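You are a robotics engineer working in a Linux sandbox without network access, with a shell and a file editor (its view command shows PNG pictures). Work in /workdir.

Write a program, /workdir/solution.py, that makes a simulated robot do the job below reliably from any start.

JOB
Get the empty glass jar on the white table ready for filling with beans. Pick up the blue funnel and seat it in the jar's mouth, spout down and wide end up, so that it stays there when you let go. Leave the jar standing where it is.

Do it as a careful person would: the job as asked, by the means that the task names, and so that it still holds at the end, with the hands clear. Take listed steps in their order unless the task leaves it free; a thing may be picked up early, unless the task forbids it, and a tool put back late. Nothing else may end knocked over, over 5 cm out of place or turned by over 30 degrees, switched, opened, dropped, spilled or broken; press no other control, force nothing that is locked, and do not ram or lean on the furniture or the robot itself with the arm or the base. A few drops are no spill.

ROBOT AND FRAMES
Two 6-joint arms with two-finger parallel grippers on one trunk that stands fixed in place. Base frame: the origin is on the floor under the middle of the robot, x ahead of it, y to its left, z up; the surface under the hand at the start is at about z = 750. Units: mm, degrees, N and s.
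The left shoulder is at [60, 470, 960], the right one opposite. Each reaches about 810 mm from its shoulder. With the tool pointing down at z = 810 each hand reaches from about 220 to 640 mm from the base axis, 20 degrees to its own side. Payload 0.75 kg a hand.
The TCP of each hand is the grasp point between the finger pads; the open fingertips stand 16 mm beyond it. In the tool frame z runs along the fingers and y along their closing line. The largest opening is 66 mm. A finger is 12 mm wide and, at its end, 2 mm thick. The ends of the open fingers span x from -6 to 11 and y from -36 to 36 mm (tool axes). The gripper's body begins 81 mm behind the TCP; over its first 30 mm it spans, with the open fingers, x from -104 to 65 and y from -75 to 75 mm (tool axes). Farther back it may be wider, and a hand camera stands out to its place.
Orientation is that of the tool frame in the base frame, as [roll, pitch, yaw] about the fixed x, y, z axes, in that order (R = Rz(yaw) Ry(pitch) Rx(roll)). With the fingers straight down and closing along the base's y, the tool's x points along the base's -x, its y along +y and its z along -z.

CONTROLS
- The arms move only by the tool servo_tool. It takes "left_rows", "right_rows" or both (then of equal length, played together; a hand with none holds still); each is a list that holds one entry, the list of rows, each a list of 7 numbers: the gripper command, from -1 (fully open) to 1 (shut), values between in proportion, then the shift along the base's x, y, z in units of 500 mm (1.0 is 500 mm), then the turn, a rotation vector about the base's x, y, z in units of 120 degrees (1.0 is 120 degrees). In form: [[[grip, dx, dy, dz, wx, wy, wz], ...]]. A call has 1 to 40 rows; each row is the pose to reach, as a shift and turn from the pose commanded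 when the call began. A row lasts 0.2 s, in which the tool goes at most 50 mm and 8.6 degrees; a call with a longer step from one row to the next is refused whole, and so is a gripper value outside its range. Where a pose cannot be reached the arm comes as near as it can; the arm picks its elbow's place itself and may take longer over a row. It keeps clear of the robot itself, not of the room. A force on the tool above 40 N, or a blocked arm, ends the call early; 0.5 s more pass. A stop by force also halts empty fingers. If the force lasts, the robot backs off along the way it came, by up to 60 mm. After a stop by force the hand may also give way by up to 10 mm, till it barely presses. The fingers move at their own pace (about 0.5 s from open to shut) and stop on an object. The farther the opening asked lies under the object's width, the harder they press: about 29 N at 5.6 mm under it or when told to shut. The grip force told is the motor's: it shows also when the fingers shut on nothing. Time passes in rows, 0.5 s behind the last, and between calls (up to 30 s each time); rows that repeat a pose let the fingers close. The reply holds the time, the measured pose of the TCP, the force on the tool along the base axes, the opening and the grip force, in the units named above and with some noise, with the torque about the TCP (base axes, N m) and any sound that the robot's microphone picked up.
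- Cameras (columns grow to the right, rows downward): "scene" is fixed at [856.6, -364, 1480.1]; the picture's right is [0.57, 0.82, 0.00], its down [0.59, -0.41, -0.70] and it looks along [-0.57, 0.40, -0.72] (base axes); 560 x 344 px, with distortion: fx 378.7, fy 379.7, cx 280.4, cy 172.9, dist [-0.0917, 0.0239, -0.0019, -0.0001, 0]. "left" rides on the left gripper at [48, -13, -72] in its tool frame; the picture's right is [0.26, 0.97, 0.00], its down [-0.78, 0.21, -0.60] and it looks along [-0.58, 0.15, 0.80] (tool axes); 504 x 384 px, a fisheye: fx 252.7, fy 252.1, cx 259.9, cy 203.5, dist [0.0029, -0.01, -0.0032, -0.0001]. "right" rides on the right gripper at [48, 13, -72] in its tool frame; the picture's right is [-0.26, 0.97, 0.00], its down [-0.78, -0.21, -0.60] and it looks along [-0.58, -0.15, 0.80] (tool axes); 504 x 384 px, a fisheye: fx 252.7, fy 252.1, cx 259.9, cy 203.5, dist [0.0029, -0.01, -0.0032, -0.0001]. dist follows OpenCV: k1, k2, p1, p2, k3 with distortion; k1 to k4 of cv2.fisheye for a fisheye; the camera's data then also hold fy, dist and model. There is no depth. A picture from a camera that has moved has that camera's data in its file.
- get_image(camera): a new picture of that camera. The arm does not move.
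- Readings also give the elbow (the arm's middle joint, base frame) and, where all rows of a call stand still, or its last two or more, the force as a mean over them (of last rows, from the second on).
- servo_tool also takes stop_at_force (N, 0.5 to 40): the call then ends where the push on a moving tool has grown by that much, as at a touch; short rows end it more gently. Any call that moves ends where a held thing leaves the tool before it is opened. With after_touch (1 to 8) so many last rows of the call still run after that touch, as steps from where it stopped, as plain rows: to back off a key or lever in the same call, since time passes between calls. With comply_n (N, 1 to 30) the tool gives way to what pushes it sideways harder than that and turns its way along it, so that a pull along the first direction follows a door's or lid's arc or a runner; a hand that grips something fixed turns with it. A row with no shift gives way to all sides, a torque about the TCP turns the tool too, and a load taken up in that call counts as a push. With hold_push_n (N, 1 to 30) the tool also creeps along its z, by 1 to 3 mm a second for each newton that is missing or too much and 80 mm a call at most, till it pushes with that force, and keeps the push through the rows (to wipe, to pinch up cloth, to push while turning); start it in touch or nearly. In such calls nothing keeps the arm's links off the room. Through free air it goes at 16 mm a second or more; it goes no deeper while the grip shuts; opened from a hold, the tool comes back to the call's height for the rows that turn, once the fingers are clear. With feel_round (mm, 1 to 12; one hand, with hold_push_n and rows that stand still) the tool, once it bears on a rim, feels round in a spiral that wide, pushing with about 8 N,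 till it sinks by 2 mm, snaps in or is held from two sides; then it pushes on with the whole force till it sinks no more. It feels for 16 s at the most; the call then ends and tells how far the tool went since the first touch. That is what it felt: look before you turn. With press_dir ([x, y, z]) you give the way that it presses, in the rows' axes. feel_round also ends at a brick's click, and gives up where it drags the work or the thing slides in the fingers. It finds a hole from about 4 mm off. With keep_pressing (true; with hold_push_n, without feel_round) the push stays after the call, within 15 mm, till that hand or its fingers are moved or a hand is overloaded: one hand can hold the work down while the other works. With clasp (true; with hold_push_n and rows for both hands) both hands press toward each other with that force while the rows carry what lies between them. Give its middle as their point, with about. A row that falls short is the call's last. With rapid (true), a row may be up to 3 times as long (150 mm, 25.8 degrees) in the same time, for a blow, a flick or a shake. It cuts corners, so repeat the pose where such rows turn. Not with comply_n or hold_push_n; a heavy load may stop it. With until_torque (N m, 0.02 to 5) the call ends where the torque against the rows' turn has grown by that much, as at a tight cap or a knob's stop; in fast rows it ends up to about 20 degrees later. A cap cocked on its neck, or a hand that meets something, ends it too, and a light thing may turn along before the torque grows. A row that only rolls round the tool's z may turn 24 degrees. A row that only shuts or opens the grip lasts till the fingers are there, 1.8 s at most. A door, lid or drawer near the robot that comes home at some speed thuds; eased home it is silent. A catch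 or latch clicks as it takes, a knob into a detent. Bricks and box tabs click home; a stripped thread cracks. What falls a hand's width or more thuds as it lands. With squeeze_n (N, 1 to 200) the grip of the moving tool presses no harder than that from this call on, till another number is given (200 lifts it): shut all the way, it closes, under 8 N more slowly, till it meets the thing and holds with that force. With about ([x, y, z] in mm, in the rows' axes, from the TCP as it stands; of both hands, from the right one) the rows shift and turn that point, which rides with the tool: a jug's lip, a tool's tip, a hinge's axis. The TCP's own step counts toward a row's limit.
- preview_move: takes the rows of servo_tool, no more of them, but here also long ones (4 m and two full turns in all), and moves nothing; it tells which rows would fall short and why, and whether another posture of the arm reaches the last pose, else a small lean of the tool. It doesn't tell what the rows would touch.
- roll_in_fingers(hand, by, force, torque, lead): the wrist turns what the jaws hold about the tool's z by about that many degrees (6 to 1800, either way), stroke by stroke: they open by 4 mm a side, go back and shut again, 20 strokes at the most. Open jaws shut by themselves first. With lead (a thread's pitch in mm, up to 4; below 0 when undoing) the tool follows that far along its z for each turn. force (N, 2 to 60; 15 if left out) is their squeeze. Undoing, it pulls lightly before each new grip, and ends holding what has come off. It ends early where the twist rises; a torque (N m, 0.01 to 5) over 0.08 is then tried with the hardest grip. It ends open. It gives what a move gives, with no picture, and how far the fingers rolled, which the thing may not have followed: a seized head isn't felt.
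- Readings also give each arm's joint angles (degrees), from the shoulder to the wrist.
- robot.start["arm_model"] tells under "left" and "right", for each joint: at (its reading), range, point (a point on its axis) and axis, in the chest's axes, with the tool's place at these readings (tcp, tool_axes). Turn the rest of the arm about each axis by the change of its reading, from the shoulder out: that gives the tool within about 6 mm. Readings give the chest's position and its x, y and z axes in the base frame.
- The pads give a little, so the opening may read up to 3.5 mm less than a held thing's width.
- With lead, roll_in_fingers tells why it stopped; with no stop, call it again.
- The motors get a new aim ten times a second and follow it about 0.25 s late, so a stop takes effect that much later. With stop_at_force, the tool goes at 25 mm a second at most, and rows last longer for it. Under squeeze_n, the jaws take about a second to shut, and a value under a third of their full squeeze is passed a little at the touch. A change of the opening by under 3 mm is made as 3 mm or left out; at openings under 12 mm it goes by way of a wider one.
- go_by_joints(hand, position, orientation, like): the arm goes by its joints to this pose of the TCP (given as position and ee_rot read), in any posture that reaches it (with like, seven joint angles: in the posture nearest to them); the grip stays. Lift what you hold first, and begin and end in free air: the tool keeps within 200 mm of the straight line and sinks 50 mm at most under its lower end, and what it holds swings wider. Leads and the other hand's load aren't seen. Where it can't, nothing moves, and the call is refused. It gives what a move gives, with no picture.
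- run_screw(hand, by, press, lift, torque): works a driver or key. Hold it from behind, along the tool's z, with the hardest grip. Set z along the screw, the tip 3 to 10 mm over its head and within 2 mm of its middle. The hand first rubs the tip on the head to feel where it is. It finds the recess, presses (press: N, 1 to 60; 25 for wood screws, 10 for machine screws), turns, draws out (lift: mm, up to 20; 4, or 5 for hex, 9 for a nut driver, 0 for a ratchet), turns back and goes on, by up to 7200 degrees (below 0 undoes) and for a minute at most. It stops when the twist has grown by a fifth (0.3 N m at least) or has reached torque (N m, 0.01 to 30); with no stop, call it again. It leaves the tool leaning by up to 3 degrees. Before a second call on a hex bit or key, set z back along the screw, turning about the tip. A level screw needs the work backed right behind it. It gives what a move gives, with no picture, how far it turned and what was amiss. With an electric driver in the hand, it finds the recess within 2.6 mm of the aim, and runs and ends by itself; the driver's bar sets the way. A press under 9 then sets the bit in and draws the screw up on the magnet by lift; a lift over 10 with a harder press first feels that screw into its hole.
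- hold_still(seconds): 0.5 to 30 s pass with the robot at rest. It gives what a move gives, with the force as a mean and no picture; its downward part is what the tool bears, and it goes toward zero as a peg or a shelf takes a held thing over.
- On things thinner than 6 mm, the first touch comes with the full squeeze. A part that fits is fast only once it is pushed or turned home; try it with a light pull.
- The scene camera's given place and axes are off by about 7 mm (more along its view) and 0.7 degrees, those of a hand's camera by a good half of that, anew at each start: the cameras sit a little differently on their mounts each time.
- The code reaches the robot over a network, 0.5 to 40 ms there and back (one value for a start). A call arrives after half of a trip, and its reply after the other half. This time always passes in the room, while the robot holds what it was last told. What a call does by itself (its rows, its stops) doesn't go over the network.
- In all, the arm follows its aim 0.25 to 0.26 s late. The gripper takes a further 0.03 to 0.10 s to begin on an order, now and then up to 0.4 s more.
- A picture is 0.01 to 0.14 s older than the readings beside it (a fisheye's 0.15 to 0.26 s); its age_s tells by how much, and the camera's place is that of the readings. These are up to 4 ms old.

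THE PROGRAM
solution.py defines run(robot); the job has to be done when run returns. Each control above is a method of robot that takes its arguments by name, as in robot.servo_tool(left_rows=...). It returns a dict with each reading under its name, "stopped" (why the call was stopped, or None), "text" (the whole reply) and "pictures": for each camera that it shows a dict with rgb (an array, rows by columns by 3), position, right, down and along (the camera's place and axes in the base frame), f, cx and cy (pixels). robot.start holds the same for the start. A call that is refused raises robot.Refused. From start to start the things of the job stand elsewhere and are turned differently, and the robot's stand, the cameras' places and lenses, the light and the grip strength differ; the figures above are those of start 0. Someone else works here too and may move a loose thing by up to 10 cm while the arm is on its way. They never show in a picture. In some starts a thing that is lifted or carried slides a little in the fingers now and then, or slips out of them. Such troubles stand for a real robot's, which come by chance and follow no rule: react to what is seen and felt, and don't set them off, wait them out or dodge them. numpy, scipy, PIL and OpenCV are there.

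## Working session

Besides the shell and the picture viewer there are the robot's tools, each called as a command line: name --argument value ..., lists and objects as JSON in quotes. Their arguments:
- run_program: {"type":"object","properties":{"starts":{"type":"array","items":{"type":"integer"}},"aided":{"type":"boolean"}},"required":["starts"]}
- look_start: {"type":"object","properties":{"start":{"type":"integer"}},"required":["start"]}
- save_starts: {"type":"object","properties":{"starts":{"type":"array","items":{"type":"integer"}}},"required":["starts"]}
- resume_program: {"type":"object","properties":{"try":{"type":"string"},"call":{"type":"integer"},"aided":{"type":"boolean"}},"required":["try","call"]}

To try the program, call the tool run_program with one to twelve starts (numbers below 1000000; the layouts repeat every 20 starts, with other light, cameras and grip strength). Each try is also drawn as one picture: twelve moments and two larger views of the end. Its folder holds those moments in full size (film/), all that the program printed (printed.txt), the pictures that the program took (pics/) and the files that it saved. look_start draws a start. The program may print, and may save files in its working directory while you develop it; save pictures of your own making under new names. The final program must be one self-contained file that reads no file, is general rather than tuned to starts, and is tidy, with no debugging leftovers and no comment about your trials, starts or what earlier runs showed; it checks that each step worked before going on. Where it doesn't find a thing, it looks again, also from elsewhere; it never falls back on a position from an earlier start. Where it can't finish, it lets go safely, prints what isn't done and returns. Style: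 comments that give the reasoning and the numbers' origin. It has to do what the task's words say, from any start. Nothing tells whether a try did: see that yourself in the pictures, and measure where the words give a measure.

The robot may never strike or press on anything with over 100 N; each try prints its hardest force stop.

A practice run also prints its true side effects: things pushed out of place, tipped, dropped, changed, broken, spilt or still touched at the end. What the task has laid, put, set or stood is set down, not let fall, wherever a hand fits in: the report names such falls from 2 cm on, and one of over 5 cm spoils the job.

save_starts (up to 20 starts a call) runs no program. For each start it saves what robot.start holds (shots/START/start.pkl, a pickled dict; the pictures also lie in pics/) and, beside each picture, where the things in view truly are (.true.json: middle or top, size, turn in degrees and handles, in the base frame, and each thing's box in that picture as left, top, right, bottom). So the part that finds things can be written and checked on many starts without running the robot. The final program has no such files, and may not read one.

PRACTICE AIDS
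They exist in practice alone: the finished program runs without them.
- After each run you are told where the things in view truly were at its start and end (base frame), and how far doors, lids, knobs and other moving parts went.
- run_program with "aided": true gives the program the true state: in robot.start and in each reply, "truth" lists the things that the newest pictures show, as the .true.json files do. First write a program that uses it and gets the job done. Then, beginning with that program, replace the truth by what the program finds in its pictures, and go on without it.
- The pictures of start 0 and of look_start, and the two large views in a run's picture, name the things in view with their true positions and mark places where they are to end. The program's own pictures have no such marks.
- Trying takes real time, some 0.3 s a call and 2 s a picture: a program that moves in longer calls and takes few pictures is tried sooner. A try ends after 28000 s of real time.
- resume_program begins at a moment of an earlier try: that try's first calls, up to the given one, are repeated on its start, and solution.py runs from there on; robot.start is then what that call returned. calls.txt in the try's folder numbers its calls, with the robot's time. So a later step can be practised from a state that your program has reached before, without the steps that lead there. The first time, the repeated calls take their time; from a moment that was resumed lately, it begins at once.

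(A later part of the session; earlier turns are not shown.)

View /workdir/v/z.png

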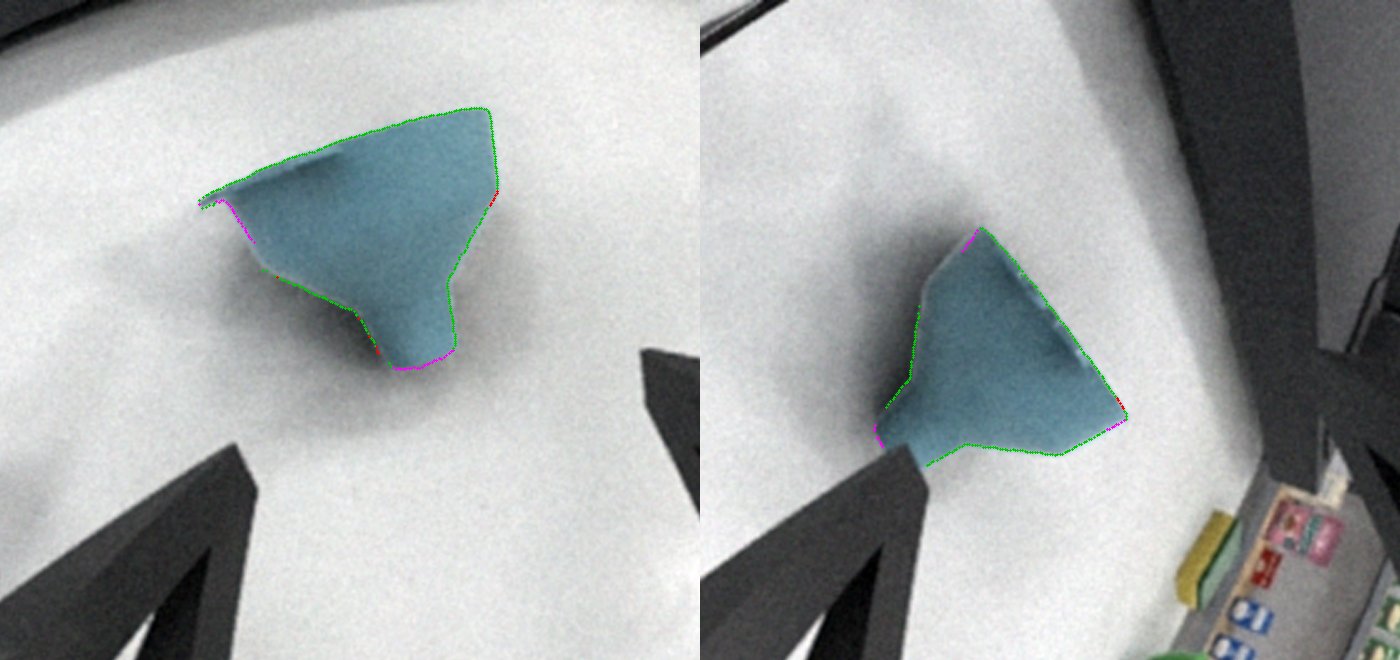

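```bash
cd /workdir/dev; ls -la; cat build.sh; cat p0_head.py p1_view.py
```

```text
total 212
drwxr-xr-x 2 agent agent  4096 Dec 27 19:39 .
drwxr-xr-x 9 agent agent  4096 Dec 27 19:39 ..
-rw-r--r-- 1 agent agent  2244 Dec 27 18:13 base.py
-rwxr-xr-x 1 agent agent   300 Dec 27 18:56 build.sh
-rw-r--r-- 1 agent agent  1253 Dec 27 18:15 cam.py
-rw-r--r-- 1 agent agent   820 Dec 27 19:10 dbg.py
-rw-r--r-- 1 agent agent   964 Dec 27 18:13 e1.py
-rw-r--r-- 1 agent agent  1318 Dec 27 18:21 e2.py
-rw-r--r-- 1 agent agent  3320 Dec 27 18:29 e3.py
-rw-r--r-- 1 agent agent  2961 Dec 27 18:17 fun.py
-rw-r--r-- 1 agent agent  1552 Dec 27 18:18 jar.py
-rw-r--r-- 1 agent agent  1148 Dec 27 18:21 kin.py
-rw-r--r-- 1 agent agent  2307 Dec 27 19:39 p0_head.py
-rw-r--r-- 1 agent agent  6619 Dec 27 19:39 p1_view.py
-rw-r--r-- 1 agent agent 10636 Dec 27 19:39 p2_funnel.py
-rw-r--r-- 1 agent agent  7298 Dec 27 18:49 p3_jar.py
-rw-r--r-- 1 agent agent 11048 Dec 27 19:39 p4_arm.py
-rw-r--r-- 1 agent agent  7329 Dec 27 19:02 p5_plan.py
-rw-r--r-- 1 agent agent 13327 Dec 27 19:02 p6_job.py
-rw-r--r-- 1 agent agent  1705 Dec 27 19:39 show.py
-rw-r--r-- 1 agent agent   704 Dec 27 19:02 t_bore.py
-rw-r--r-- 1 agent agent   869 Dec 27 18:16 t_col.py
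-rw-r--r-- 1 agent agent  1340 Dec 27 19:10 t_cov.py
-rw-r--r-- 1 agent agent   700 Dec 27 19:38 t_cover.py
-rw-r--r-- 1 agent agent   482 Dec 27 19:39 t_find.py
-rw-r--r-- 1 agent agent   743 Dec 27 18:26 t_fing.py
-rw-r--r-- 1 agent agent  2539 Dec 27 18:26 t_fing2.py
-rw-r--r-- 1 agent agent   558 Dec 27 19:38 t_force.py
-rw-r--r-- 1 agent agent  1148 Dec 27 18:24 t_fr.py
-rw-r--r-- 1 agent agent  1889 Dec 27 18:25 t_fr2.py
-rw-r--r-- 1 agent agent  1648 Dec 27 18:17 t_fun.py
-rw-r--r-- 1 agent agent   661 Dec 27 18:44 t_fun3.py
-rw-r--r-- 1 agent agent   722 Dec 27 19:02 t_held.py
-rw-r--r-- 1 agent agent   752 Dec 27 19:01 t_hole.py
-rw-r--r-- 1 agent agent  2093 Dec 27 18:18 t_jar.py
-rw-r--r-- 1 agent agent  2042 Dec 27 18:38 t_jar2.py
-rw-r--r-- 1 agent agent   871 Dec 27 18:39 t_jar3.py
-rw-r--r-- 1 agent agent   549 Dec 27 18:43 t_mask.py
-rw-r--r-- 1 agent agent   773 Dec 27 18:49 t_plan.py
-rw-r--r-- 1 agent agent  1034 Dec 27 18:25 t_plat.py
-rw-r--r-- 1 agent agent  1288 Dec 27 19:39 t_prof.py
-rw-r--r-- 1 agent agent  1116 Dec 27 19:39 t_res.py
-rw-r--r-- 1 agent agent   994 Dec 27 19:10 x_drop.py
#!/bin/bash
cd /workdir/dev
if [ "$1" = final ]; then cat p[0-6]_*.py | grep -v '# DEBUG$' > ../solution.py; else cat p[0-6]_*.py dbg.py $1 > ../solution.py; fi
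python -m pyflakes ../solution.py 2>/dev/null; python -c "import ast;ast.parse(open('/workdir/solution.py').read())"; wc -l ../solution.py
"""Seat the blue funnel in the mouth of the glass jar.

Units are mm and radians; angles written as numbers are in degrees.  A pose is a 4 x 4 matrix.
"""
import itertools
import math

import cv2
import numpy as np
from scipy.ndimage import binary_fill_holes, gaussian_filter, map_coordinates
from scipy.optimize import least_squares
from scipy.spatial import cKDTree
from scipy.spatial.transform import Rotation

DEG = math.pi / 180
UP = np.array([0.0, 0.0, 1.0])
TABLE_Z = 750.0
JAR_HEIGHT, JAR_RADIUS = 112.0, 55.0
SEAT_HEIGHT = 30.0      # the funnel's rim over the jar's, when its cone rests in the mouth
SEAT_Z = TABLE_Z + JAR_HEIGHT + SEAT_HEIGHT
CARRY_Z = TABLE_Z + JAR_HEIGHT + 25     # the carried funnel stays above this: the jar is the tallest thing
TRAVEL_Z = SEAT_Z + 45                  # and a travelling hand above this, clear of a funnel in the jar


# ------------------------------------------------------------------------------------ geometry

def unit(v):
    v = np.asarray(v, float)
    return v / (np.linalg.norm(v, axis=-1, keepdims=True) + 1e-12)


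def turn(vector):
    """Rotation matrix of a rotation vector."""
    return cv2.Rodrigues(np.asarray(vector, float))[0]


def turn_vector(matrix):
    return Rotation.from_matrix(matrix).as_rotvec()


def swing(a, b):
    """The smallest rotation that takes direction a to direction b."""
    return turn(unit(np.cross(a, b)) * angle(a, b))


def angle(a, b):
    return math.atan2(np.linalg.norm(np.cross(a, b)), np.dot(a, b))


def pose(axes, origin):
    matrix = np.eye(4)
    matrix[:3, :3], matrix[:3, 3] = axes, origin
    return matrix


def place(frame, points):
    return np.asarray(points, float) @ frame[:3, :3].T + frame[:3, 3]


def shifted(frame, shift):
    return pose(frame[:3, :3], frame[:3, 3] + shift)


def nudged(frame, x):
    """The frame shifted by x[:3] (mm) and turned about its origin by x[3:] (degrees)."""
    return pose(turn(x[3:] * DEG) @ frame[:3, :3], frame[:3, 3] + x[:3])


def gap(a, b):
    """Shift and rotation vector from pose a to pose b."""
    return b[:3, 3] - a[:3, 3], turn_vector(b[:3, :3] @ a[:3, :3].T)


def ring(radius, z, count):
    a = np.arange(count) * 2 * math.pi / count
    return np.column_stack([radius * np.cos(a), radius * np.sin(a), np.full(count, float(z))])


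# ------------------------------------------------------------------------------------ pictures

class View:
    """A picture with its camera.  Colours are divided by the table's white, which takes out
    the brightness and the colour cast."""

    def __init__(self, picture):
        u, _, vt = np.linalg.svd(np.column_stack([picture[k] for k in ("right", "down", "along")]))
        self.axes = u @ vt
        self.origin = np.array(picture["position"], float)
        self.focal = np.array([picture["f"], picture.get("fy", picture["f"])])
        self.centre = np.array([picture["cx"], picture["cy"]])
        self.dist = np.array(picture.get("dist", np.zeros(5)), float)
        self.fisheye = picture.get("model") == "fisheye"
        rgb = np.asarray(picture["rgb"], np.float32)
        light = rgb.sum(2)
        white = (light >= np.percentile(light, 60)) & (rgb.min(2) > 0.7 * rgb.max(2))
        self.rgb = rgb / np.median(rgb[white] if white.any() else rgb.reshape(-1, 3) + 1, 0)
        self.size = np.array(light.shape[::-1])
        # Against the table's white the funnel reads about (0.29, 0.43, 0.48), while greys read alike
        # in all three.  The threshold is half of the funnel's lead of green and blue over red; in
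        # deeper blues, such as water bottles, blue leads green by more.
        red, green, blue = np.moveaxis(cv2.GaussianBlur(self.rgb, (0, 0), 0.8), -1, 0)
        self.blue = (((green + blue) / 2 - red > 0.075) & (blue > green - 0.02)
                     & (cv2.GaussianBlur(green - red - (blue - green), (0, 0), 1.5) > 0))
        self.dark = (self.rgb.max(2) < 0.45) & ~self.blue
        self.covered = np.zeros_like(self.dark)     # where the camera's own fingers may be

    def project(self, points):
        x, y, z = np.moveaxis((np.asarray(points, float) - self.origin) @ self.axes, -1, 0)
        k = self.dist
        if self.fisheye:
            r = np.hypot(x, y) + 1e-9
            t = np.minimum(np.arctan2(r, z), 1.5)
            s = t * np.polyval([*k[3::-1], 1], t * t) / r
            return np.stack([x * s, y * s], -1) * self.focal + self.centre
        x, y = x / np.maximum(z, 1), y / np.maximum(z, 1)
        r2 = np.minimum(x * x + y * y, 2)
        s = np.polyval([k[4], k[1], k[0], 1], r2)
        return np.stack([x * s + 2 * k[2] * x * y + k[3] * (r2 + 2 * x * x),
                         y * s + 2 * k[3] * x * y + k[2] * (r2 + 2 * y * y)],
                        -1) * self.focal + self.centre

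    def rays(self, pixels):
        p = (np.asarray(pixels, float).reshape(-1, 2) - self.centre) / self.focal
        if self.fisheye:
            t = r = np.linalg.norm(p, axis=1) + 1e-9
            for _ in range(8):
                t = r / np.polyval([*self.dist[3::-1], 1], t * t)
            rays = np.column_stack([p * (np.sin(t) / r)[:, None], np.cos(t)])
        else:
            p = cv2.undistortPoints(p[:, None], np.eye(3), self.dist)[:, 0]
            rays = unit(np.column_stack([p, np.ones(len(p))]))
        return rays @ self.axes.T

    def on_level(self, pixels, z):
        """Where the rays of these pixels come down to height z."""
        rays = self.rays(pixels)
        return self.origin + rays * ((z - self.origin[2]) / np.minimum(rays[:, 2:], -1e-3))

    def outline(self, mask, gap_width=0, contours=cv2.RETR_EXTERNAL):
        """Sub-pixel points of a region's edge, where the colour is half-way to that of the ground.
        Where a finger borders on it, the edge is not its own.  Edges that face the region again
        within gap_width pixels belong to holes and highlights, and are left out too."""
        image = cv2.GaussianBlur(self.rgb, (0, 0), 0.6)
        steps = np.arange(-3, 4.01, 0.25)
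        found = [np.zeros((0, 2))]
        for contour in cv2.findContours(mask.astype(np.uint8), contours, cv2.CHAIN_APPROX_NONE)[0]:
            points = contour[:, 0].astype(float)
            if len(points) < 20:
                continue
            outward = unit(np.roll(points, -3, 0) - np.roll(points, 3, 0))[:, ::-1] * [-1, 1]
            probes = points[:, None] + steps[:, None] * outward[:, None]
            across = np.stack([sample(image[..., i], probes) for i in range(3)], -1)
            inner = across[:, :3].mean(1, keepdims=True)
            step = across[:, -3:].mean(1, keepdims=True) - inner
            contrast = np.linalg.norm(step, axis=-1)
            half_way = steps[0] + 0.25 * ((((across - inner) * unit(step)).sum(-1) < contrast / 2).sum(1) - 0.5)
            beyond = points[:, None] + np.arange(3, gap_width)[:, None] * outward[:, None]
            clear = ((contrast[:, 0] > 0.15) & self.shows(probes[:, -1])
                     & (sample(self.covered * 1.0, probes[:, -1]) == 0) & (sample(mask * 1.0, beyond).sum(1) < 1))
            found.append((points + half_way[:, None] * outward)[clear])
        return np.vstack(found)

    def pixel_size(self, point):
        """What a pixel spans (mm) at this point."""
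        return np.linalg.norm(point - self.origin) / self.focal[0]

    def shows(self, pixels):
        inside = ((pixels > 2) & (pixels < self.size - 3)).all(-1)
        if self.fisheye:        # its corners are black from about 60 degrees off the axis
            inside &= np.linalg.norm((pixels - self.centre) / self.focal, axis=-1) < 57 * DEG
        return inside


def sample(image, pixels):
    return map_coordinates(image, [pixels[..., 1], pixels[..., 0]], order=1)


class Outline:
    """Edge pixels, laid on a flat picture plane that faces them, where convex solids have
    convex silhouettes."""

    def __init__(self, view, pixels):
        rays = view.rays(pixels)
        self.origin, self.scale = view.origin, view.focal[0]
        self.axes = swing(UP, unit(rays.mean(0)))
        self.points = self.flat(rays)

    def flat(self, rays):
        rays = rays @ self.axes
        return self.scale * rays[..., :2] / np.maximum(rays[..., 2:], 0.2 * np.abs(rays).max(-1)[..., None])

    def misses(self, solids, frame, join=np.min):
        """Signed distance (pixels) of each edge point from the silhouette of the convex solids:
        from that of all together, or with np.max from the part that they have in common."""
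        distances = []
        for solid in solids:
            corners = self.flat(place(frame, solid) - self.origin)
            hull = corners[cv2.convexHull(corners.astype(np.float32), returnPoints=False)[:, 0]]
            normals = unit(np.roll(hull, -1, 0) - hull)[:, ::-1] * [1, -1]
            distances.append((self.points @ normals.T - (normals * hull).sum(1)).max(1))
        return join(distances, 0)
```

```bash
cd /workdir/dev; cat p2_funnel.py
```

```text
# ------------------------------------------------------------------------------------ the funnel
# Its frame: origin in the middle of the rim, z out of the wide end, x toward the smaller tab.
# The shape is measured from close pictures.

FUNNEL_PROFILE = [(43.5, 0.0), (38.6, -23.7), (14.4, -50.7), (11.2, -72.0)]     # (radius, z)
FUNNEL_RADIUS, FUNNEL_HEIGHT = FUNNEL_PROFILE[0][0], -FUNNEL_PROFILE[-1][1]
TAB_CORNERS = [[(-36, 23.3), (-60.8, 19.2), (-63.3, 16.2), (-65.7, 4)],         # (x, half width)
               [(36, 22.2), (51.1, 18.8), (53.6, 15.8), (55.6, 4)]]
FUNNEL_SOLIDS = ([np.vstack([ring(*a, 48), ring(*b, 48)])
                  for a, b in zip(FUNNEL_PROFILE, FUNNEL_PROFILE[1:])]
                 + [np.array([(x, side * y, z) for x, y in tab for side in (-1, 1) for z in (0, -1.5)])
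                    for tab in TAB_CORNERS])
FUNNEL_POINTS = np.vstack(FUNNEL_SOLIDS)
FUNNEL_CORNERS = np.vstack([ring(*FUNNEL_PROFILE[i], count) for i, count in ((0, 20), (1, 20), (3, 10))]
                           + [solid[::2] for solid in FUNNEL_SOLIDS[3:]])       # a coarse hull
TAB_HOLES = [np.array([*itertools.product(xs, (-y, y), [0])]) for xs, y in (((-63, -42), 17), ((42, 53), 13))]
# Looking in, the table shows through where the rim, the throat and the spout's end all leave it free.
BORE = [ring(39.9, 0, 48), ring(14.3, -51.7, 32), ring(10.2, -FUNNEL_HEIGHT, 32)]


def poses_tilted(tilts, rolls, yaws=range(0, 360, 15), height=None):
    """The funnel tilted, rolled about its axis and turned by these angles in all combinations,
    with its rim's middle at this height, or else touching the table."""
    angles = list(itertools.product(yaws, tilts, rolls))
    frames = np.tile(np.eye(4), (len(angles), 1, 1))
    frames[:, :3, :3] = Rotation.from_euler("ZYZ", angles, degrees=True).as_matrix()
    frames[:, 2, 3] = height or TABLE_Z - (frames[:, 2, :3] @ FUNNEL_POINTS.T).min(1)
    return frames


# It can rest on its spout, on its rim, or on its side, where the line from the spout's end to the
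# cone's edge is level.  Leaning on something, it can have any tilt, but that is less likely.
LYING_TILT = math.atan2(*np.subtract(FUNNEL_PROFILE[1], FUNNEL_PROFILE[3])[::-1]) / DEG
ROLLS = range(0, 360, 20)
POSE_KINDS = [(1.0, poses_tilted([0], [0])), (1.0, poses_tilted([180], [0])),      # (likelihood, poses)
              (1.0, poses_tilted([LYING_TILT], ROLLS)), (0.75, poses_tilted([30, 90, 115, 140, 160], ROLLS))]
SEATED_KIND = (1.0, poses_tilted([0, 15, 30], ROLLS, range(0, 360, 45), SEAT_Z))


def tilt_of(frame):
    return angle(frame[:3, 2], UP) / DEG


def silhouette(view, solids, frame):
    mask = np.zeros(view.blue.shape, np.uint8)
    for solid in solids:
        corners = np.round(view.project(place(frame, solid)) * 8).astype(np.int32)
        cv2.fillConvexPoly(mask, cv2.convexHull(corners), 1, cv2.LINE_8, 3)
    return mask > 0


def grown(mask, pixels):
    return cv2.dilate(mask.astype(np.uint8), np.ones((2 * round(pixels) + 1,) * 2)) > 0


def funnel_outline(view, blob, middle):
    edge = view.outline(blob, 16 / view.pixel_size(middle))     # the tabs' holes are 14 mm wide
    return Outline(view, edge[::len(edge) // 200 + 1]) if len(edge) >= 30 else None


def bore_outline(view, frame):
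    """The edge of the light patch in the spout, if one shows.  It tells the tilt far better than
    the rim does."""
    inside = silhouette(view, FUNNEL_SOLIDS[:3], frame)
    near = grown(silhouette(view, BORE[2:], frame), 8 / view.pixel_size(frame[:3, 3])) & inside
    count, labels = cv2.connectedComponents((view.rgb[..., 0] > 0.55).astype(np.uint8))
    total, within = (np.bincount(part.ravel(), minlength=count) for part in (labels, labels[near]))
    patch = labels == np.argmax(within * (within > 0.8 * total))
    if not 60 < patch.sum() < near.sum():
        return None
    edge = view.outline(grown(patch, 6) & ~patch, contours=cv2.RETR_LIST)
    return Outline(view, edge) if len(edge) >= 20 else None


def fit_funnel(outline, guess, trust, bore=None, reach=6.0, start=None):
    """The pose near the guess whose silhouette runs through the outline.  trust holds what leaving
    the guess costs per mm and per degree, as pixels of one edge point; it settles what the outline
    leaves open.  Edge points farther off than reach hardly count."""

    def misses(x, scale):
        frame = nudged(guess, x)
        miss = np.r_[outline.misses(FUNNEL_SOLIDS, frame), bore.misses(BORE, frame, np.max) if bore else []]
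        return np.r_[np.sign(miss) * scale * np.sqrt(np.log1p((miss / scale) ** 2)), x * trust]

    shift, spin = gap(guess, guess if start is None else start)
    x = np.r_[shift, spin / DEG]
    for scale in (reach, 1.0):
        x = least_squares(misses, x, args=(scale,), max_nfev=15, xtol=1e-3, ftol=1e-3).x
    return nudged(guess, x)


def overlap(view, blob, frame):
    """Agreement of a blue region with the funnel in this pose, 1 at best.  Fingers may hide it,
    the spout's inside is not blue, and a tab is half hole."""
    body = silhouette(view, FUNNEL_SOLIDS[:3], frame)
    tabs = silhouette(view, FUNNEL_SOLIDS[3:], frame) & ~body
    bare = ~binary_fill_holes(blob | view.covered)
    wrong = np.sum(blob & ~body & ~tabs) + np.sum(body & bare) + 0.4 * np.sum(tabs & bare)
    return 1 - wrong / max(blob.sum(), 1)


def funnel_match(view, blob, outline, frame):
    """The share of the outline that lies on the silhouette, lessened where the areas disagree."""
    near = max(1.0, 0.8 / view.pixel_size(frame[:3, 3]))
    on_line = np.mean(np.exp(-(outline.misses(FUNNEL_SOLIDS, frame) / near) ** 2 / 2))
    return on_line * np.clip(overlap(view, blob, frame), 0, 1)


def track_funnel(view, guess, trust):
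    """The funnel's pose near a guess, and how well it matches the picture."""
    expected = silhouette(view, FUNNEL_SOLIDS, guess)
    _, labels = cv2.connectedComponents(view.blue.astype(np.uint8))
    blob = view.blue & np.isin(labels, labels[expected & view.blue])
    blob &= grown(expected, min(60, 30 / view.pixel_size(guess[:3, 3])))
    frame, match = guess, 0.0
    for reach in (6.0, 2.0):        # the first fit tells where the holes are
        outline = funnel_outline(view, blob | silhouette(view, TAB_HOLES, frame), guess[:3, 3])
        if outline is not None:
            frame = fit_funnel(outline, guess, trust, bore_outline(view, frame), reach, frame)
            match = funnel_match(view, blob, outline, frame)
    return frame, match


def blue_blobs(view):
    """Blue regions that have about the funnel's size, if they lie on the table within reach."""
    count, labels = cv2.connectedComponents(grown(view.blue, 2).astype(np.uint8))
    for label in range(1, count):
        blob = view.blue & (labels == label)
        pixel = np.argwhere(blob).mean(0)[::-1]
        spot = view.on_level(pixel, TABLE_Z + 45)[0]
        area = blob.sum() * view.pixel_size(spot) ** 2      # a whole funnel shows 4000 to 7000 mm2
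        if 100 < spot[0] < 950 and abs(spot[1]) < 900 and 1500 < area < 20000:
            outline = funnel_outline(view, blob, spot)
            if outline is not None:
                yield blob, outline, pixel


def likeliest(view, outline, pixel, frames, count):
    """Of these poses at their own heights, the few that are likeliest for an outline.  Each is laid
    on it by how far its silhouette reaches in each direction, with shift and size left free."""
    frames = np.array(frames)
    middles = frames[:, :3, 3] - 20 * frames[:, :3, 2]      # about the middle of its silhouette
    ray = view.rays(pixel)[0]
    depths = (middles[:, 2:] - view.origin[2]) / ray[2]
    frames[:, :3, 3] += view.origin + depths * ray - middles
    corners = FUNNEL_CORNERS @ np.swapaxes(frames[:, :3, :3], 1, 2) + frames[:, None, :3, 3]
    ways = ring(1, 0, 24)[:, :2]
    reach = (outline.points @ ways.T).max(0)
    reaches = (outline.flat(corners - view.origin).astype(np.float32) @ ways.T.astype(np.float32)).max(1)
    shifts = (reach - reaches) @ ways / 12
    sizes = reach.mean() / reaches.mean(1, keepdims=True)
    misses = np.abs(sizes * reaches + shifts @ ways.T - reach).mean(1) / reach.mean() + (sizes[:, 0] - 1) ** 2
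    frames[:, :3, 3] += depths * shifts @ outline.axes[:, :2].T / outline.scale
    chosen = []
    for _ in range(count):
        chosen.append(frames[np.argmin(misses)])
        misses[np.linalg.norm(frames[:, :3, :3] - chosen[-1][:3, :3], axis=(1, 2)) < 0.9] = np.inf     # 37 degrees
    return chosen


def read_blob(view, blob, outline, guess):
    """Fit the funnel to a blue region.  A fit counts for less the farther it has to leave the
    height and the tilt that it began with."""
    tilting = 0.1 if 20 < tilt_of(guess) < 170 else 0.25 if view.fisheye else 0.5
    frame = fit_funnel(outline, guess, [0.02, 0.02, 0.15 if view.fisheye else 0.3, tilting, tilting, 0.03], reach=4)
    strayed = ((tilt_of(frame) - tilt_of(guess)) / 25) ** 2 + ((frame[2, 3] - guess[2, 3]) / 45) ** 2
    return funnel_match(view, blob, outline, frame) * math.exp(-strayed / 2), frame


def find_funnel(view, others=(), jar=None):
    """The funnel's pose in this view, or None.  One silhouette can fit a standing and a lying
    funnel alike, so other views of it help to choose."""
    readings = []
    for blob, outline, pixel in blue_blobs(view):
        over_jar = jar is not None and np.linalg.norm(view.on_level(pixel, SEAT_Z - 15)[0, :2] - jar[:2, 3]) < 70
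        for likelihood, frames in POSE_KINDS + [SEATED_KIND] * int(over_jar):
            for guess in likeliest(view, outline, pixel, frames, 2 if len(frames) < 50 else 6):
                match, frame = read_blob(view, blob, outline, guess)
                readings += [(match * likelihood, frame)] * int(match > 0.5)
    readings = sorted(readings, key=lambda reading: -reading[0])[:8]
    scores = np.array([match for match, _ in readings])
    for other in others:
        seconds = np.zeros(len(readings))
        for blob, outline, pixel in blue_blobs(other):
            for i, (_, frame) in enumerate(readings):
                guess = likeliest(other, outline, pixel, [frame], 1)[0]
                if np.linalg.norm(gap(frame, guess)[0]) < 80:
                    match, second = read_blob(other, blob, outline, guess)
                    seconds[i] = max(seconds[i], match * (angle(frame[:3, 2], second[:3, 2]) < 20 * DEG))
        scores *= 0.3 + seconds
    print("  readings", [(round(float(m), 2), round(float(s), 2), round(tilt_of(f)), round(f[2, 3])) for (m, f), s in zip(readings, scores)])  # DEBUG
    return readings[np.argmax(scores)][1] if readings else None
```

```bash
cd /workdir/dev; cat p3_jar.py p4_arm.py
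```

```text
# ------------------------------------------------------------------------------------ the jar
# Its frame: origin in the middle of the mouth, z up, x toward a corner of the eight-sided body.
# Clear glass shows as thin dark lines where its wall is seen edge-on, and its floor as a grey patch.


def octagon(radius, z):
    corners = ring(radius, z, 8)
    sides = np.roll(corners, -1, 0) - corners
    shares = (np.arange(8) + 0.5) / 8
    return ((corners[:, None] + shares[:, None] * sides[:, None]).reshape(-1, 3),
            np.repeat(unit(sides), 8, 0))


def circle(radius, z):
    return ring(radius, z, 64), np.cross(UP, ring(1, 0, 64))


UPRIGHTS = np.vstack([ring(54, z, 8) for z in np.linspace(-95, -40, 4)])
JAR_LINES = [circle(40.5, -2.5), circle(36.8, -17), octagon(53.5, -26), octagon(53.5, -111),
             octagon(54.5, -107), (UPRIGHTS, np.tile(UP, (len(UPRIGHTS), 1)))]
JAR_POINTS, JAR_TANGENTS = (np.vstack(part) for part in zip(*JAR_LINES))
JAR_PART = np.concatenate([[i] * len(points) for i, (points, _) in enumerate(JAR_LINES)])
LIP, NECK, SHOULDER, FLOOR, BASE, UPRIGHT = range(6)


class Glass:
    """How much a picture looks like the jar's lines, at any pixel and across any direction."""

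    def __init__(self, view, hidden=None, blur=1.1):
        self.view = view
        grey = np.minimum(view.rgb.max(2) * 0.5 + view.rgb.mean(2) * 0.5, 1.15)
        slopes = [gaussian_filter(grey, blur, order=order) * blur ** sum(order)
                  for order in ((0, 2), (1, 1), (2, 0), (0, 1), (1, 0))]
        # Only the table can show through the glass: wide dark areas are something else.
        ground = cv2.morphologyEx(grey, cv2.MORPH_CLOSE, np.ones((7, 7)))
        open_ = cv2.erode(((ground > 0.55) & ~view.blue).astype(np.uint8), np.ones((5, 5))) > 0
        if hidden is not None:
            open_ &= ~hidden
        self.maps = np.dstack(slopes + [np.ones_like(grey)]) * open_[..., None]

    def read(self, pixels, normals):
        """Line strength, step strength (lighter along the normal) and whether the pixel is in view."""
        shape = pixels.shape[:-1]
        flat = pixels.reshape(-1, shape[-1], 2).astype(np.float32)
        values = np.vstack([cv2.remap(self.maps[..., 3 * i:3 * i + 3], flat, None, cv2.INTER_LINEAR)
                            .reshape(-1, 3).T for i in (0, 1)])
        xx, xy, yy, x, y, seen = values.reshape(6, *shape)
        nx, ny = normals[..., 0], normals[..., 1]
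        across = xx * nx * nx + 2 * xy * nx * ny + yy * ny * ny
        askew = np.abs(xx + yy - across) + np.abs((yy - xx) * nx * ny + xy * (nx * nx - ny * ny))
        step = x * nx + y * ny
        line = across - askew - 0.5 * np.abs(step)
        step = step - np.abs(y * nx - x * ny) - np.abs(across)
        return np.clip(line / 0.05, 0, 1), np.clip(step / 0.025, 0, 1), seen

    def trace(self, points, tangents):
        """Pixels of points on the jar's lines, and the lines' normals there, pointing outward."""
        pixels = self.view.project(points)
        return pixels, unit(self.view.project(points + tangents) - pixels)[..., ::-1] * [-1, 1]

    def evidence(self, pixels, normals, part):
        line, step, seen = self.read(pixels, normals)
        return np.where(part == FLOOR, 0.7 * step, line), seen

    def fit(self, guess, trust, reach=4.0):
        """Draw the model onto the lines near it.  trust holds what leaving the guess costs per mm
        and per degree.  Gives the pose, the share of the lines in view that are found there, and
        the share of them that is in view."""
        x, steps = np.zeros(6), np.arange(-2, 2.1, 0.2)
        for width in np.geomspace(reach, 0.8, 12):
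            frame = nudged(guess, x)
            points = place(frame, JAR_POINTS)
            pixels, normals = self.trace(points, JAR_TANGENTS @ frame[:3, :3].T)
            found, _ = self.evidence(pixels + (steps * width)[:, None, None] * normals, normals, JAR_PART)
            found = found * np.exp(-steps ** 2 / 2)[:, None]
            offset = width * steps @ found / (found.sum(0) + 1e-6)
            weight = found.max(0)
            slopes = np.column_stack([((self.view.project(place(nudged(frame, d), JAR_POINTS)) - pixels)
                                       * normals).sum(1) for d in np.eye(6)])
            x += np.linalg.solve(slopes.T * weight @ slopes + np.diag(trust) ** 2,
                                 1.3 * slopes.T @ (weight * offset) - np.square(trust) * x)
        frame = nudged(guess, x)
        return (frame, *self.match(frame))

    def match(self, frame):
        pixels, normals = self.trace(place(frame, JAR_POINTS), JAR_TANGENTS @ frame[:3, :3].T)
        found, seen = self.evidence(pixels + np.arange(-1, 1.1, 0.5)[:, None, None] * normals, normals, JAR_PART)
        seen = seen.min(0) > 0.9
        return found.max(0)[seen].sum() / max(seen.sum(), 40), seen.mean()

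    def search(self, low, high, step):
        """Likely poses of the jar, standing on the table between these corners, best first."""
        xs, ys = np.arange(low[0], high[0], step), np.arange(low[1], high[1], step)
        spots = np.stack(np.meshgrid(xs, ys, [TABLE_Z + JAR_HEIGHT], indexing="ij"), -1).reshape(-1, 3)
        pixels = self.view.project(spots)
        shown = np.flatnonzero(((pixels > 0) & (pixels < self.view.size)).all(1))
        scores = np.zeros((3, len(spots)))
        for k, score in enumerate(scores):
            axes = turn(UP * k * 15 * DEG)
            points, tangents = JAR_POINTS[::3] @ axes.T, JAR_TANGENTS[::3] @ axes.T
            for some in np.array_split(shown, len(shown) // 3000 + 1):
                if len(some):
                    score[some] = self.evidence(*self.trace(spots[some, None] + points, tangents),
                                                JAR_PART[::3])[0].mean(1)
        best = scores.max(0).reshape(len(xs), len(ys))
        peaks = np.flatnonzero((best == cv2.dilate(best, np.ones((5, 5)))) & (best > 0.03))
        return [pose(turn(UP * scores[:, i].argmax() * 15 * DEG), spots[i])
                for i in sorted(peaks, key=lambda i: -best.flat[i])[:8]]


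def find_jar(view, low=(170, -560), high=(800, 560), hidden=None):
    """The jar's pose, if the picture shows it standing between these corners.  Of the model's
    lines a jar shows about half, other things a quarter at the most."""
    pixel = view.pixel_size(np.r_[np.add(low, high) / 2, TABLE_Z + JAR_HEIGHT])
    starts = Glass(view, hidden, max(1.3, 1.5 / pixel)).search(low, high, 4.0)
    glass = Glass(view, hidden, max(0.9, 0.9 / pixel))
    trust = [0.1, 0.1, 0.3, 0.6, 0.6, 0.1] if view.fisheye else [0.1, 0.1, 3, 9, 9, 0.1]
    best, least = None, 0.32
    for start, yaw in itertools.product(starts, (0, 15, 30)):
        frame, found, seen = glass.fit(start @ pose(turn(UP * yaw * DEG), 0), trust, max(2.0, 3 / pixel))
        if found * min(seen / 0.75, 1) > least:
            best, least = frame, found * min(seen / 0.75, 1)
    print("  find jar", None if best is None else best[:3, 3], None if best is None else best[:2, 2] / DEG, round(least, 2))  # DEBUG
    return best


def track_jar(view, guess, trust, hidden=None):
    pixel = view.pixel_size(guess[:3, 3])
    return Glass(view, hidden, max(0.9, 0.9 / pixel)).fit(guess, trust, max(1.5, 3 / pixel))


# ------------------------------------------------------------------------------------ the arms

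FULL_OPENING = 66.0
FINGER_TIP = 16.0
# A finger's end, from its outline in the hand cameras: (z, least x, most x, inner y, outer y),
# y counted from the pad's face.
FINGER_SECTIONS = [(FINGER_TIP, -4.0, 5.6, -0.65, 1.3), (-29.0, -18.5, 15.3, 3.0, 18.8)]
FINGER_BOUNDS = [(18, -7, 9, -3, 4), (-10, -25, 16, -3, 28), (-45, -40, 28, -3, 50), (-70, -70, 0, -3, 50)]
# Half the angle by which a joint's command has to turn back before the joint follows (friction).
JOINT_SLACK = np.array([0.15, 0.9, 0.45, 0.12, 0.2, 0.2]) * DEG
PARKED = np.array([0, -10, 100, 0, 90, 0]) * DEG
# Points on the hand, in the tool frame: half-open fingers, camera, body and wrist.
HAND_POINTS = np.array([*itertools.product((-5, 6), (-21, 21), [FINGER_TIP]),
                        *itertools.product((-18, 16), (-38, 38), [-30]),
                        *itertools.product((30, 68), (-33, 33), [-58]),
                        *itertools.product((-104, -50, 10, 65), (-75, -25, 25, 75), (-81, -111)),
                        *itertools.product((-45, 45), (-45, 45), (-160, -220))], float)


def about_y(a):
    c, s, o = np.cos(a), np.sin(a), np.zeros_like(a)
    return np.moveaxis(np.array([[c, o, s], [o, o + 1, o], [-s, o, c]]), (0, 1), (-2, -1))


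def about_z(a):
    c, s, o = np.cos(a), np.sin(a), np.zeros_like(a)
    return np.moveaxis(np.array([[c, -s, o], [s, c, o], [o, o, o + 1]]), (0, 1), (-2, -1))


def finger_solids(opening, sections=FINGER_SECTIONS):
    return [np.array([(x, side * (opening / 2 + y), z) for z, x0, x1, y0, y1 in sections
                      for x in (x0, x1) for y in (y0, y1)]) for side in (-1, 1)]


class Trouble(Exception):
    """A step did not work; the job goes on with a fresh look at the table."""


class Arm:
    """One arm with its gripper and camera.  Joint angles here are geometric, alike for both arms:
    bearing, upper arm from the vertical, elbow bend, forearm roll, wrist bend, hand roll."""

    def __init__(self, robot, side, readings):
        self.robot, self.side, self.readings = robot, side, readings
        model = robot.start["arm_model"][side]
        shoulder, elbow, wrist = np.array(model["point"], float)[[1, 3, 5]]
        self.shoulder = shoulder + robot.start["chest position"]
        self.upper, self.fore = np.linalg.norm(elbow - shoulder), np.linalg.norm(wrist - elbow)
        self.hand = np.linalg.norm(model["tcp"] - wrist)
        self.slack = np.zeros(6)        # where in its slack each joint's command stands
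        self.grip = -1.0
        self.held = None                # the funnel's pose in the tool frame, while it is held
        camera = np.array(robot.start["pictures"][side]["position"], float)
        self.mount = place(np.linalg.inv(self.tool), camera)     # the camera in the tool frame
        self.mount_proof = 0

    @property
    def tool(self):
        axes = Rotation.from_euler("xyz", self.readings[self.side + "_ee_rot"], degrees=True)
        return pose(axes.as_matrix(), self.readings[self.side + "_position"])

    @property
    def opening(self):
        return self.readings[self.side + "_grip_width"]

    def joints(self, tool):
        """Joint angles for a pose or a stack of poses, elbow up and wrist bent downward."""
        to_wrist = tool[..., :3, 3] - self.hand * tool[..., :3, 2] - self.shoulder
        span = np.linalg.norm(to_wrist, axis=-1)
        bend = np.arccos(np.clip((span ** 2 - self.upper ** 2 - self.fore ** 2)
                                 / (2 * self.upper * self.fore), -1, 1))
        bearing = np.arctan2(to_wrist[..., 1], to_wrist[..., 0])
        lean = (np.arccos(to_wrist[..., 2] / span)
                - np.arctan2(self.fore * np.sin(bend), self.upper + self.fore * np.cos(bend)))
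        m = np.swapaxes(about_z(bearing) @ about_y(lean + bend), -1, -2) @ tool[..., :3, :3]
        return np.stack([bearing, lean, bend, np.arctan2(m[..., 1, 2], m[..., 0, 2]),
                         np.arccos(np.clip(m[..., 2, 2], -1, 1)),
                         np.arctan2(m[..., 2, 1], -m[..., 2, 0])], -1)

    def tool_at(self, q):
        upper = about_z(q[0]) @ about_y(q[1])
        fore = upper @ about_y(q[2])
        axes = fore @ about_z(q[3]) @ about_y(q[4]) @ about_z(q[5])
        return pose(axes, self.shoulder + self.upper * upper[:, 2] + self.fore * fore[:, 2]
                    + self.hand * axes[:, 2])

    def strain(self, tools, spare=0.0):
        """Cost of poses: 0 in the middle of the joints' ranges, 1 for each joint at its last
        usable angle, infinite beyond.  The usable angles keep some degrees off the joints' stops,
        off the stretched elbow and off the straight wrist, where the arm is hard to steer."""
        q = self.joints(tools) / DEG
        last = np.array([[-120, -85, 30, -150, 14, -166], [120, 77, 155, 150, 120, 166]])
        easy = np.array([[-90, -40, 55, -60, 40, -120], [90, 65, 130, 60, 100, 120]])
        over = np.maximum(((q[..., None, :] - easy) / (last - easy)).max(-2), 0)
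        return np.where(over.max(-1) > 1 + spare, np.inf, (over ** 2).sum(-1))

    def play(self, path, **options):
        """Run through these joint angles, a row each.  Each joint's command leads by its slack in
        the way that the joint goes, else a joint that turns back would stay behind by 2 cm."""
        start = self.joints(self.tool)
        origin, slack, before, rows = self.tool_at(start), self.slack, start, []
        last = origin
        for q in path:
            slack = np.clip(slack + 12 * (q - before), -JOINT_SLACK, JOINT_SLACK)
            aim, before = self.tool_at(q + slack - self.slack), q
            shift, spin = gap(last, aim)
            count = math.ceil(max(np.linalg.norm(shift) / 48, np.linalg.norm(spin) / DEG / 8.3, 1))
            for share in np.arange(1, count + 1) / count:
                row = gap(origin, nudged(last, np.r_[shift, spin / DEG] * share))
                rows.append([self.grip, *(row[0] / 500).tolist(), *(row[1] / DEG / 120).tolist()])
            last = aim
        reply = self.robot.servo_tool(**{self.side + "_rows": [rows + rows[-1:]]}, **options)
        self.readings.update(reply)
        # A joint that has stuck stands in its slack by what it is behind; one that has run, at the edge.
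        reached = self.joints(self.tool)
        stuck = np.exp(-np.abs(reached - start) / (0.6 * DEG))
        self.slack = np.clip(slack + stuck * (before - reached), -JOINT_SLACK, JOINT_SLACK)
        print(f"  play {self.side} t {reply['t']} n {len(rows)} miss", np.round(gap(self.tool_at(before), self.tool)[0], 1), "w", self.opening, "F", reply[self.side + "_wrist_force"], "q", np.round(reached / DEG).astype(int), reply["stopped"] or "")  # DEBUG
        if reply["stopped"]:
            raise Trouble(f"the {self.side} arm was stopped: {reply['stopped']}")

    def raised(self, tool):
        """The pose lifted till the hand and what it holds are above all things."""
        lift = TRAVEL_Z - place(tool, HAND_POINTS)[:, 2].min()
        if self.held is not None:
            lift = max(lift, CARRY_Z - place(tool @ self.held, FUNNEL_POINTS)[:, 2].min())
        return shifted(tool, UP * max(0.0, lift))

    def travel(self, goal):
        """A long move above all things.  The joints go in step, which keeps them in their ranges."""
        self.move(self.raised(self.tool), within=10)
        aim = self.joints(self.raised(goal))
        while True:
            start = self.joints(self.tool)
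            way = [self.tool_at(q) for q in np.linspace(start, aim, 12)]
            pace = 38 if self.held is None else 25
            count = math.ceil(11 * max(max(np.linalg.norm(shift) / pace, np.linalg.norm(spin) / DEG / 7)
                                       for shift, spin in map(gap, way, way[1:])) + 1e-6)
            path = np.linspace(start, aim, count + 1)[1:23]     # under half a turn a call
            self.play([self.joints(self.raised(self.tool_at(q))) for q in path])
            if count <= 22:
                return

    def park(self):
        """Fold up beside the shoulder, out of the other arm's way."""
        if np.linalg.norm(gap(self.tool, self.tool_at(PARKED))[0]) > 40:
            self.travel(self.tool_at(PARKED))

    def move(self, goal, pace=20.0, within=1.5):
        """A straight move, repeated until the reading is that near to the goal."""
        for _ in range(4):
            start = self.tool
            shift, spin = gap(start, goal)
            if np.linalg.norm(shift) < within and np.linalg.norm(spin) < max(1, within / 2) * DEG:
                return
            count = min(math.ceil(max(np.linalg.norm(shift) / pace, np.linalg.norm(spin) / DEG / 5)), 25)
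            self.play([self.joints(nudged(start, np.r_[shift, spin / DEG] * share))
                       for share in np.arange(1, count + 1) / count])

    def set_fingers(self, opening, **options):
        self.grip = float(np.clip(1 - 2 * opening / FULL_OPENING, -1, 1))
        self.play([self.joints(self.tool)] * 2, **options)

    def look(self):
        picture = self.robot.get_image(camera=self.side)["pictures"][self.side]
        view = View(picture)
        self.find_mount(view)
        view.origin = place(self.tool, self.mount)
        view.covered = grown(view.dark, 1) & silhouette(view, finger_solids(self.opening, FINGER_BOUNDS), self.tool)
        LOG.append(dict(cam=self.side, pic=picture, tool=self.tool, opening=self.opening, mount=self.mount, t=self.readings["t"]))  # DEBUG
        return view

    def find_mount(self, view):
        """The camera sits some 3 mm off its stated place along each axis; the outlines of the
        open fingers tell by how much.  The picture that shows most of them counts."""
        if self.opening < FULL_OPENING - 3 or self.mount_proof > 220:
            return
        tool, solids = self.tool, finger_solids(self.opening)
        view.origin = place(tool, self.mount)
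        tips = view.project(place(tool, [(0, side * self.opening / 2, 10) for side in (-1, 1)]))
        edge = view.outline(cv2.GaussianBlur(view.rgb[..., 2], (0, 0), 0.6) < 0.4)
        edge = edge[np.linalg.norm(edge[:, None] - tips, axis=2).min(1) < 55]
        if len(edge) < 120:
            return
        outline = Outline(view, edge)

        def misses(offset):
            return outline.misses(solids, shifted(tool, -tool[:3, :3] @ offset))

        guesses = sorted(itertools.product((-7.0, -3.5, 0.0, 3.5, 7.0), repeat=3),
                         key=lambda offset: np.minimum(np.abs(misses(offset)), 4).mean())
        fit = min((least_squares(misses, guess, loss="cauchy") for guess in guesses[:3]),
                  key=lambda result: result.cost)
        proof = np.sum(np.abs(fit.fun) < 1)
        print("  mount", self.side, np.round(self.mount + fit.x, 1), proof, len(edge))  # DEBUG
        if proof > max(self.mount_proof, 150) and np.abs(fit.x).max() < 14:
            self.mount, self.mount_proof = self.mount + fit.x, proof
```

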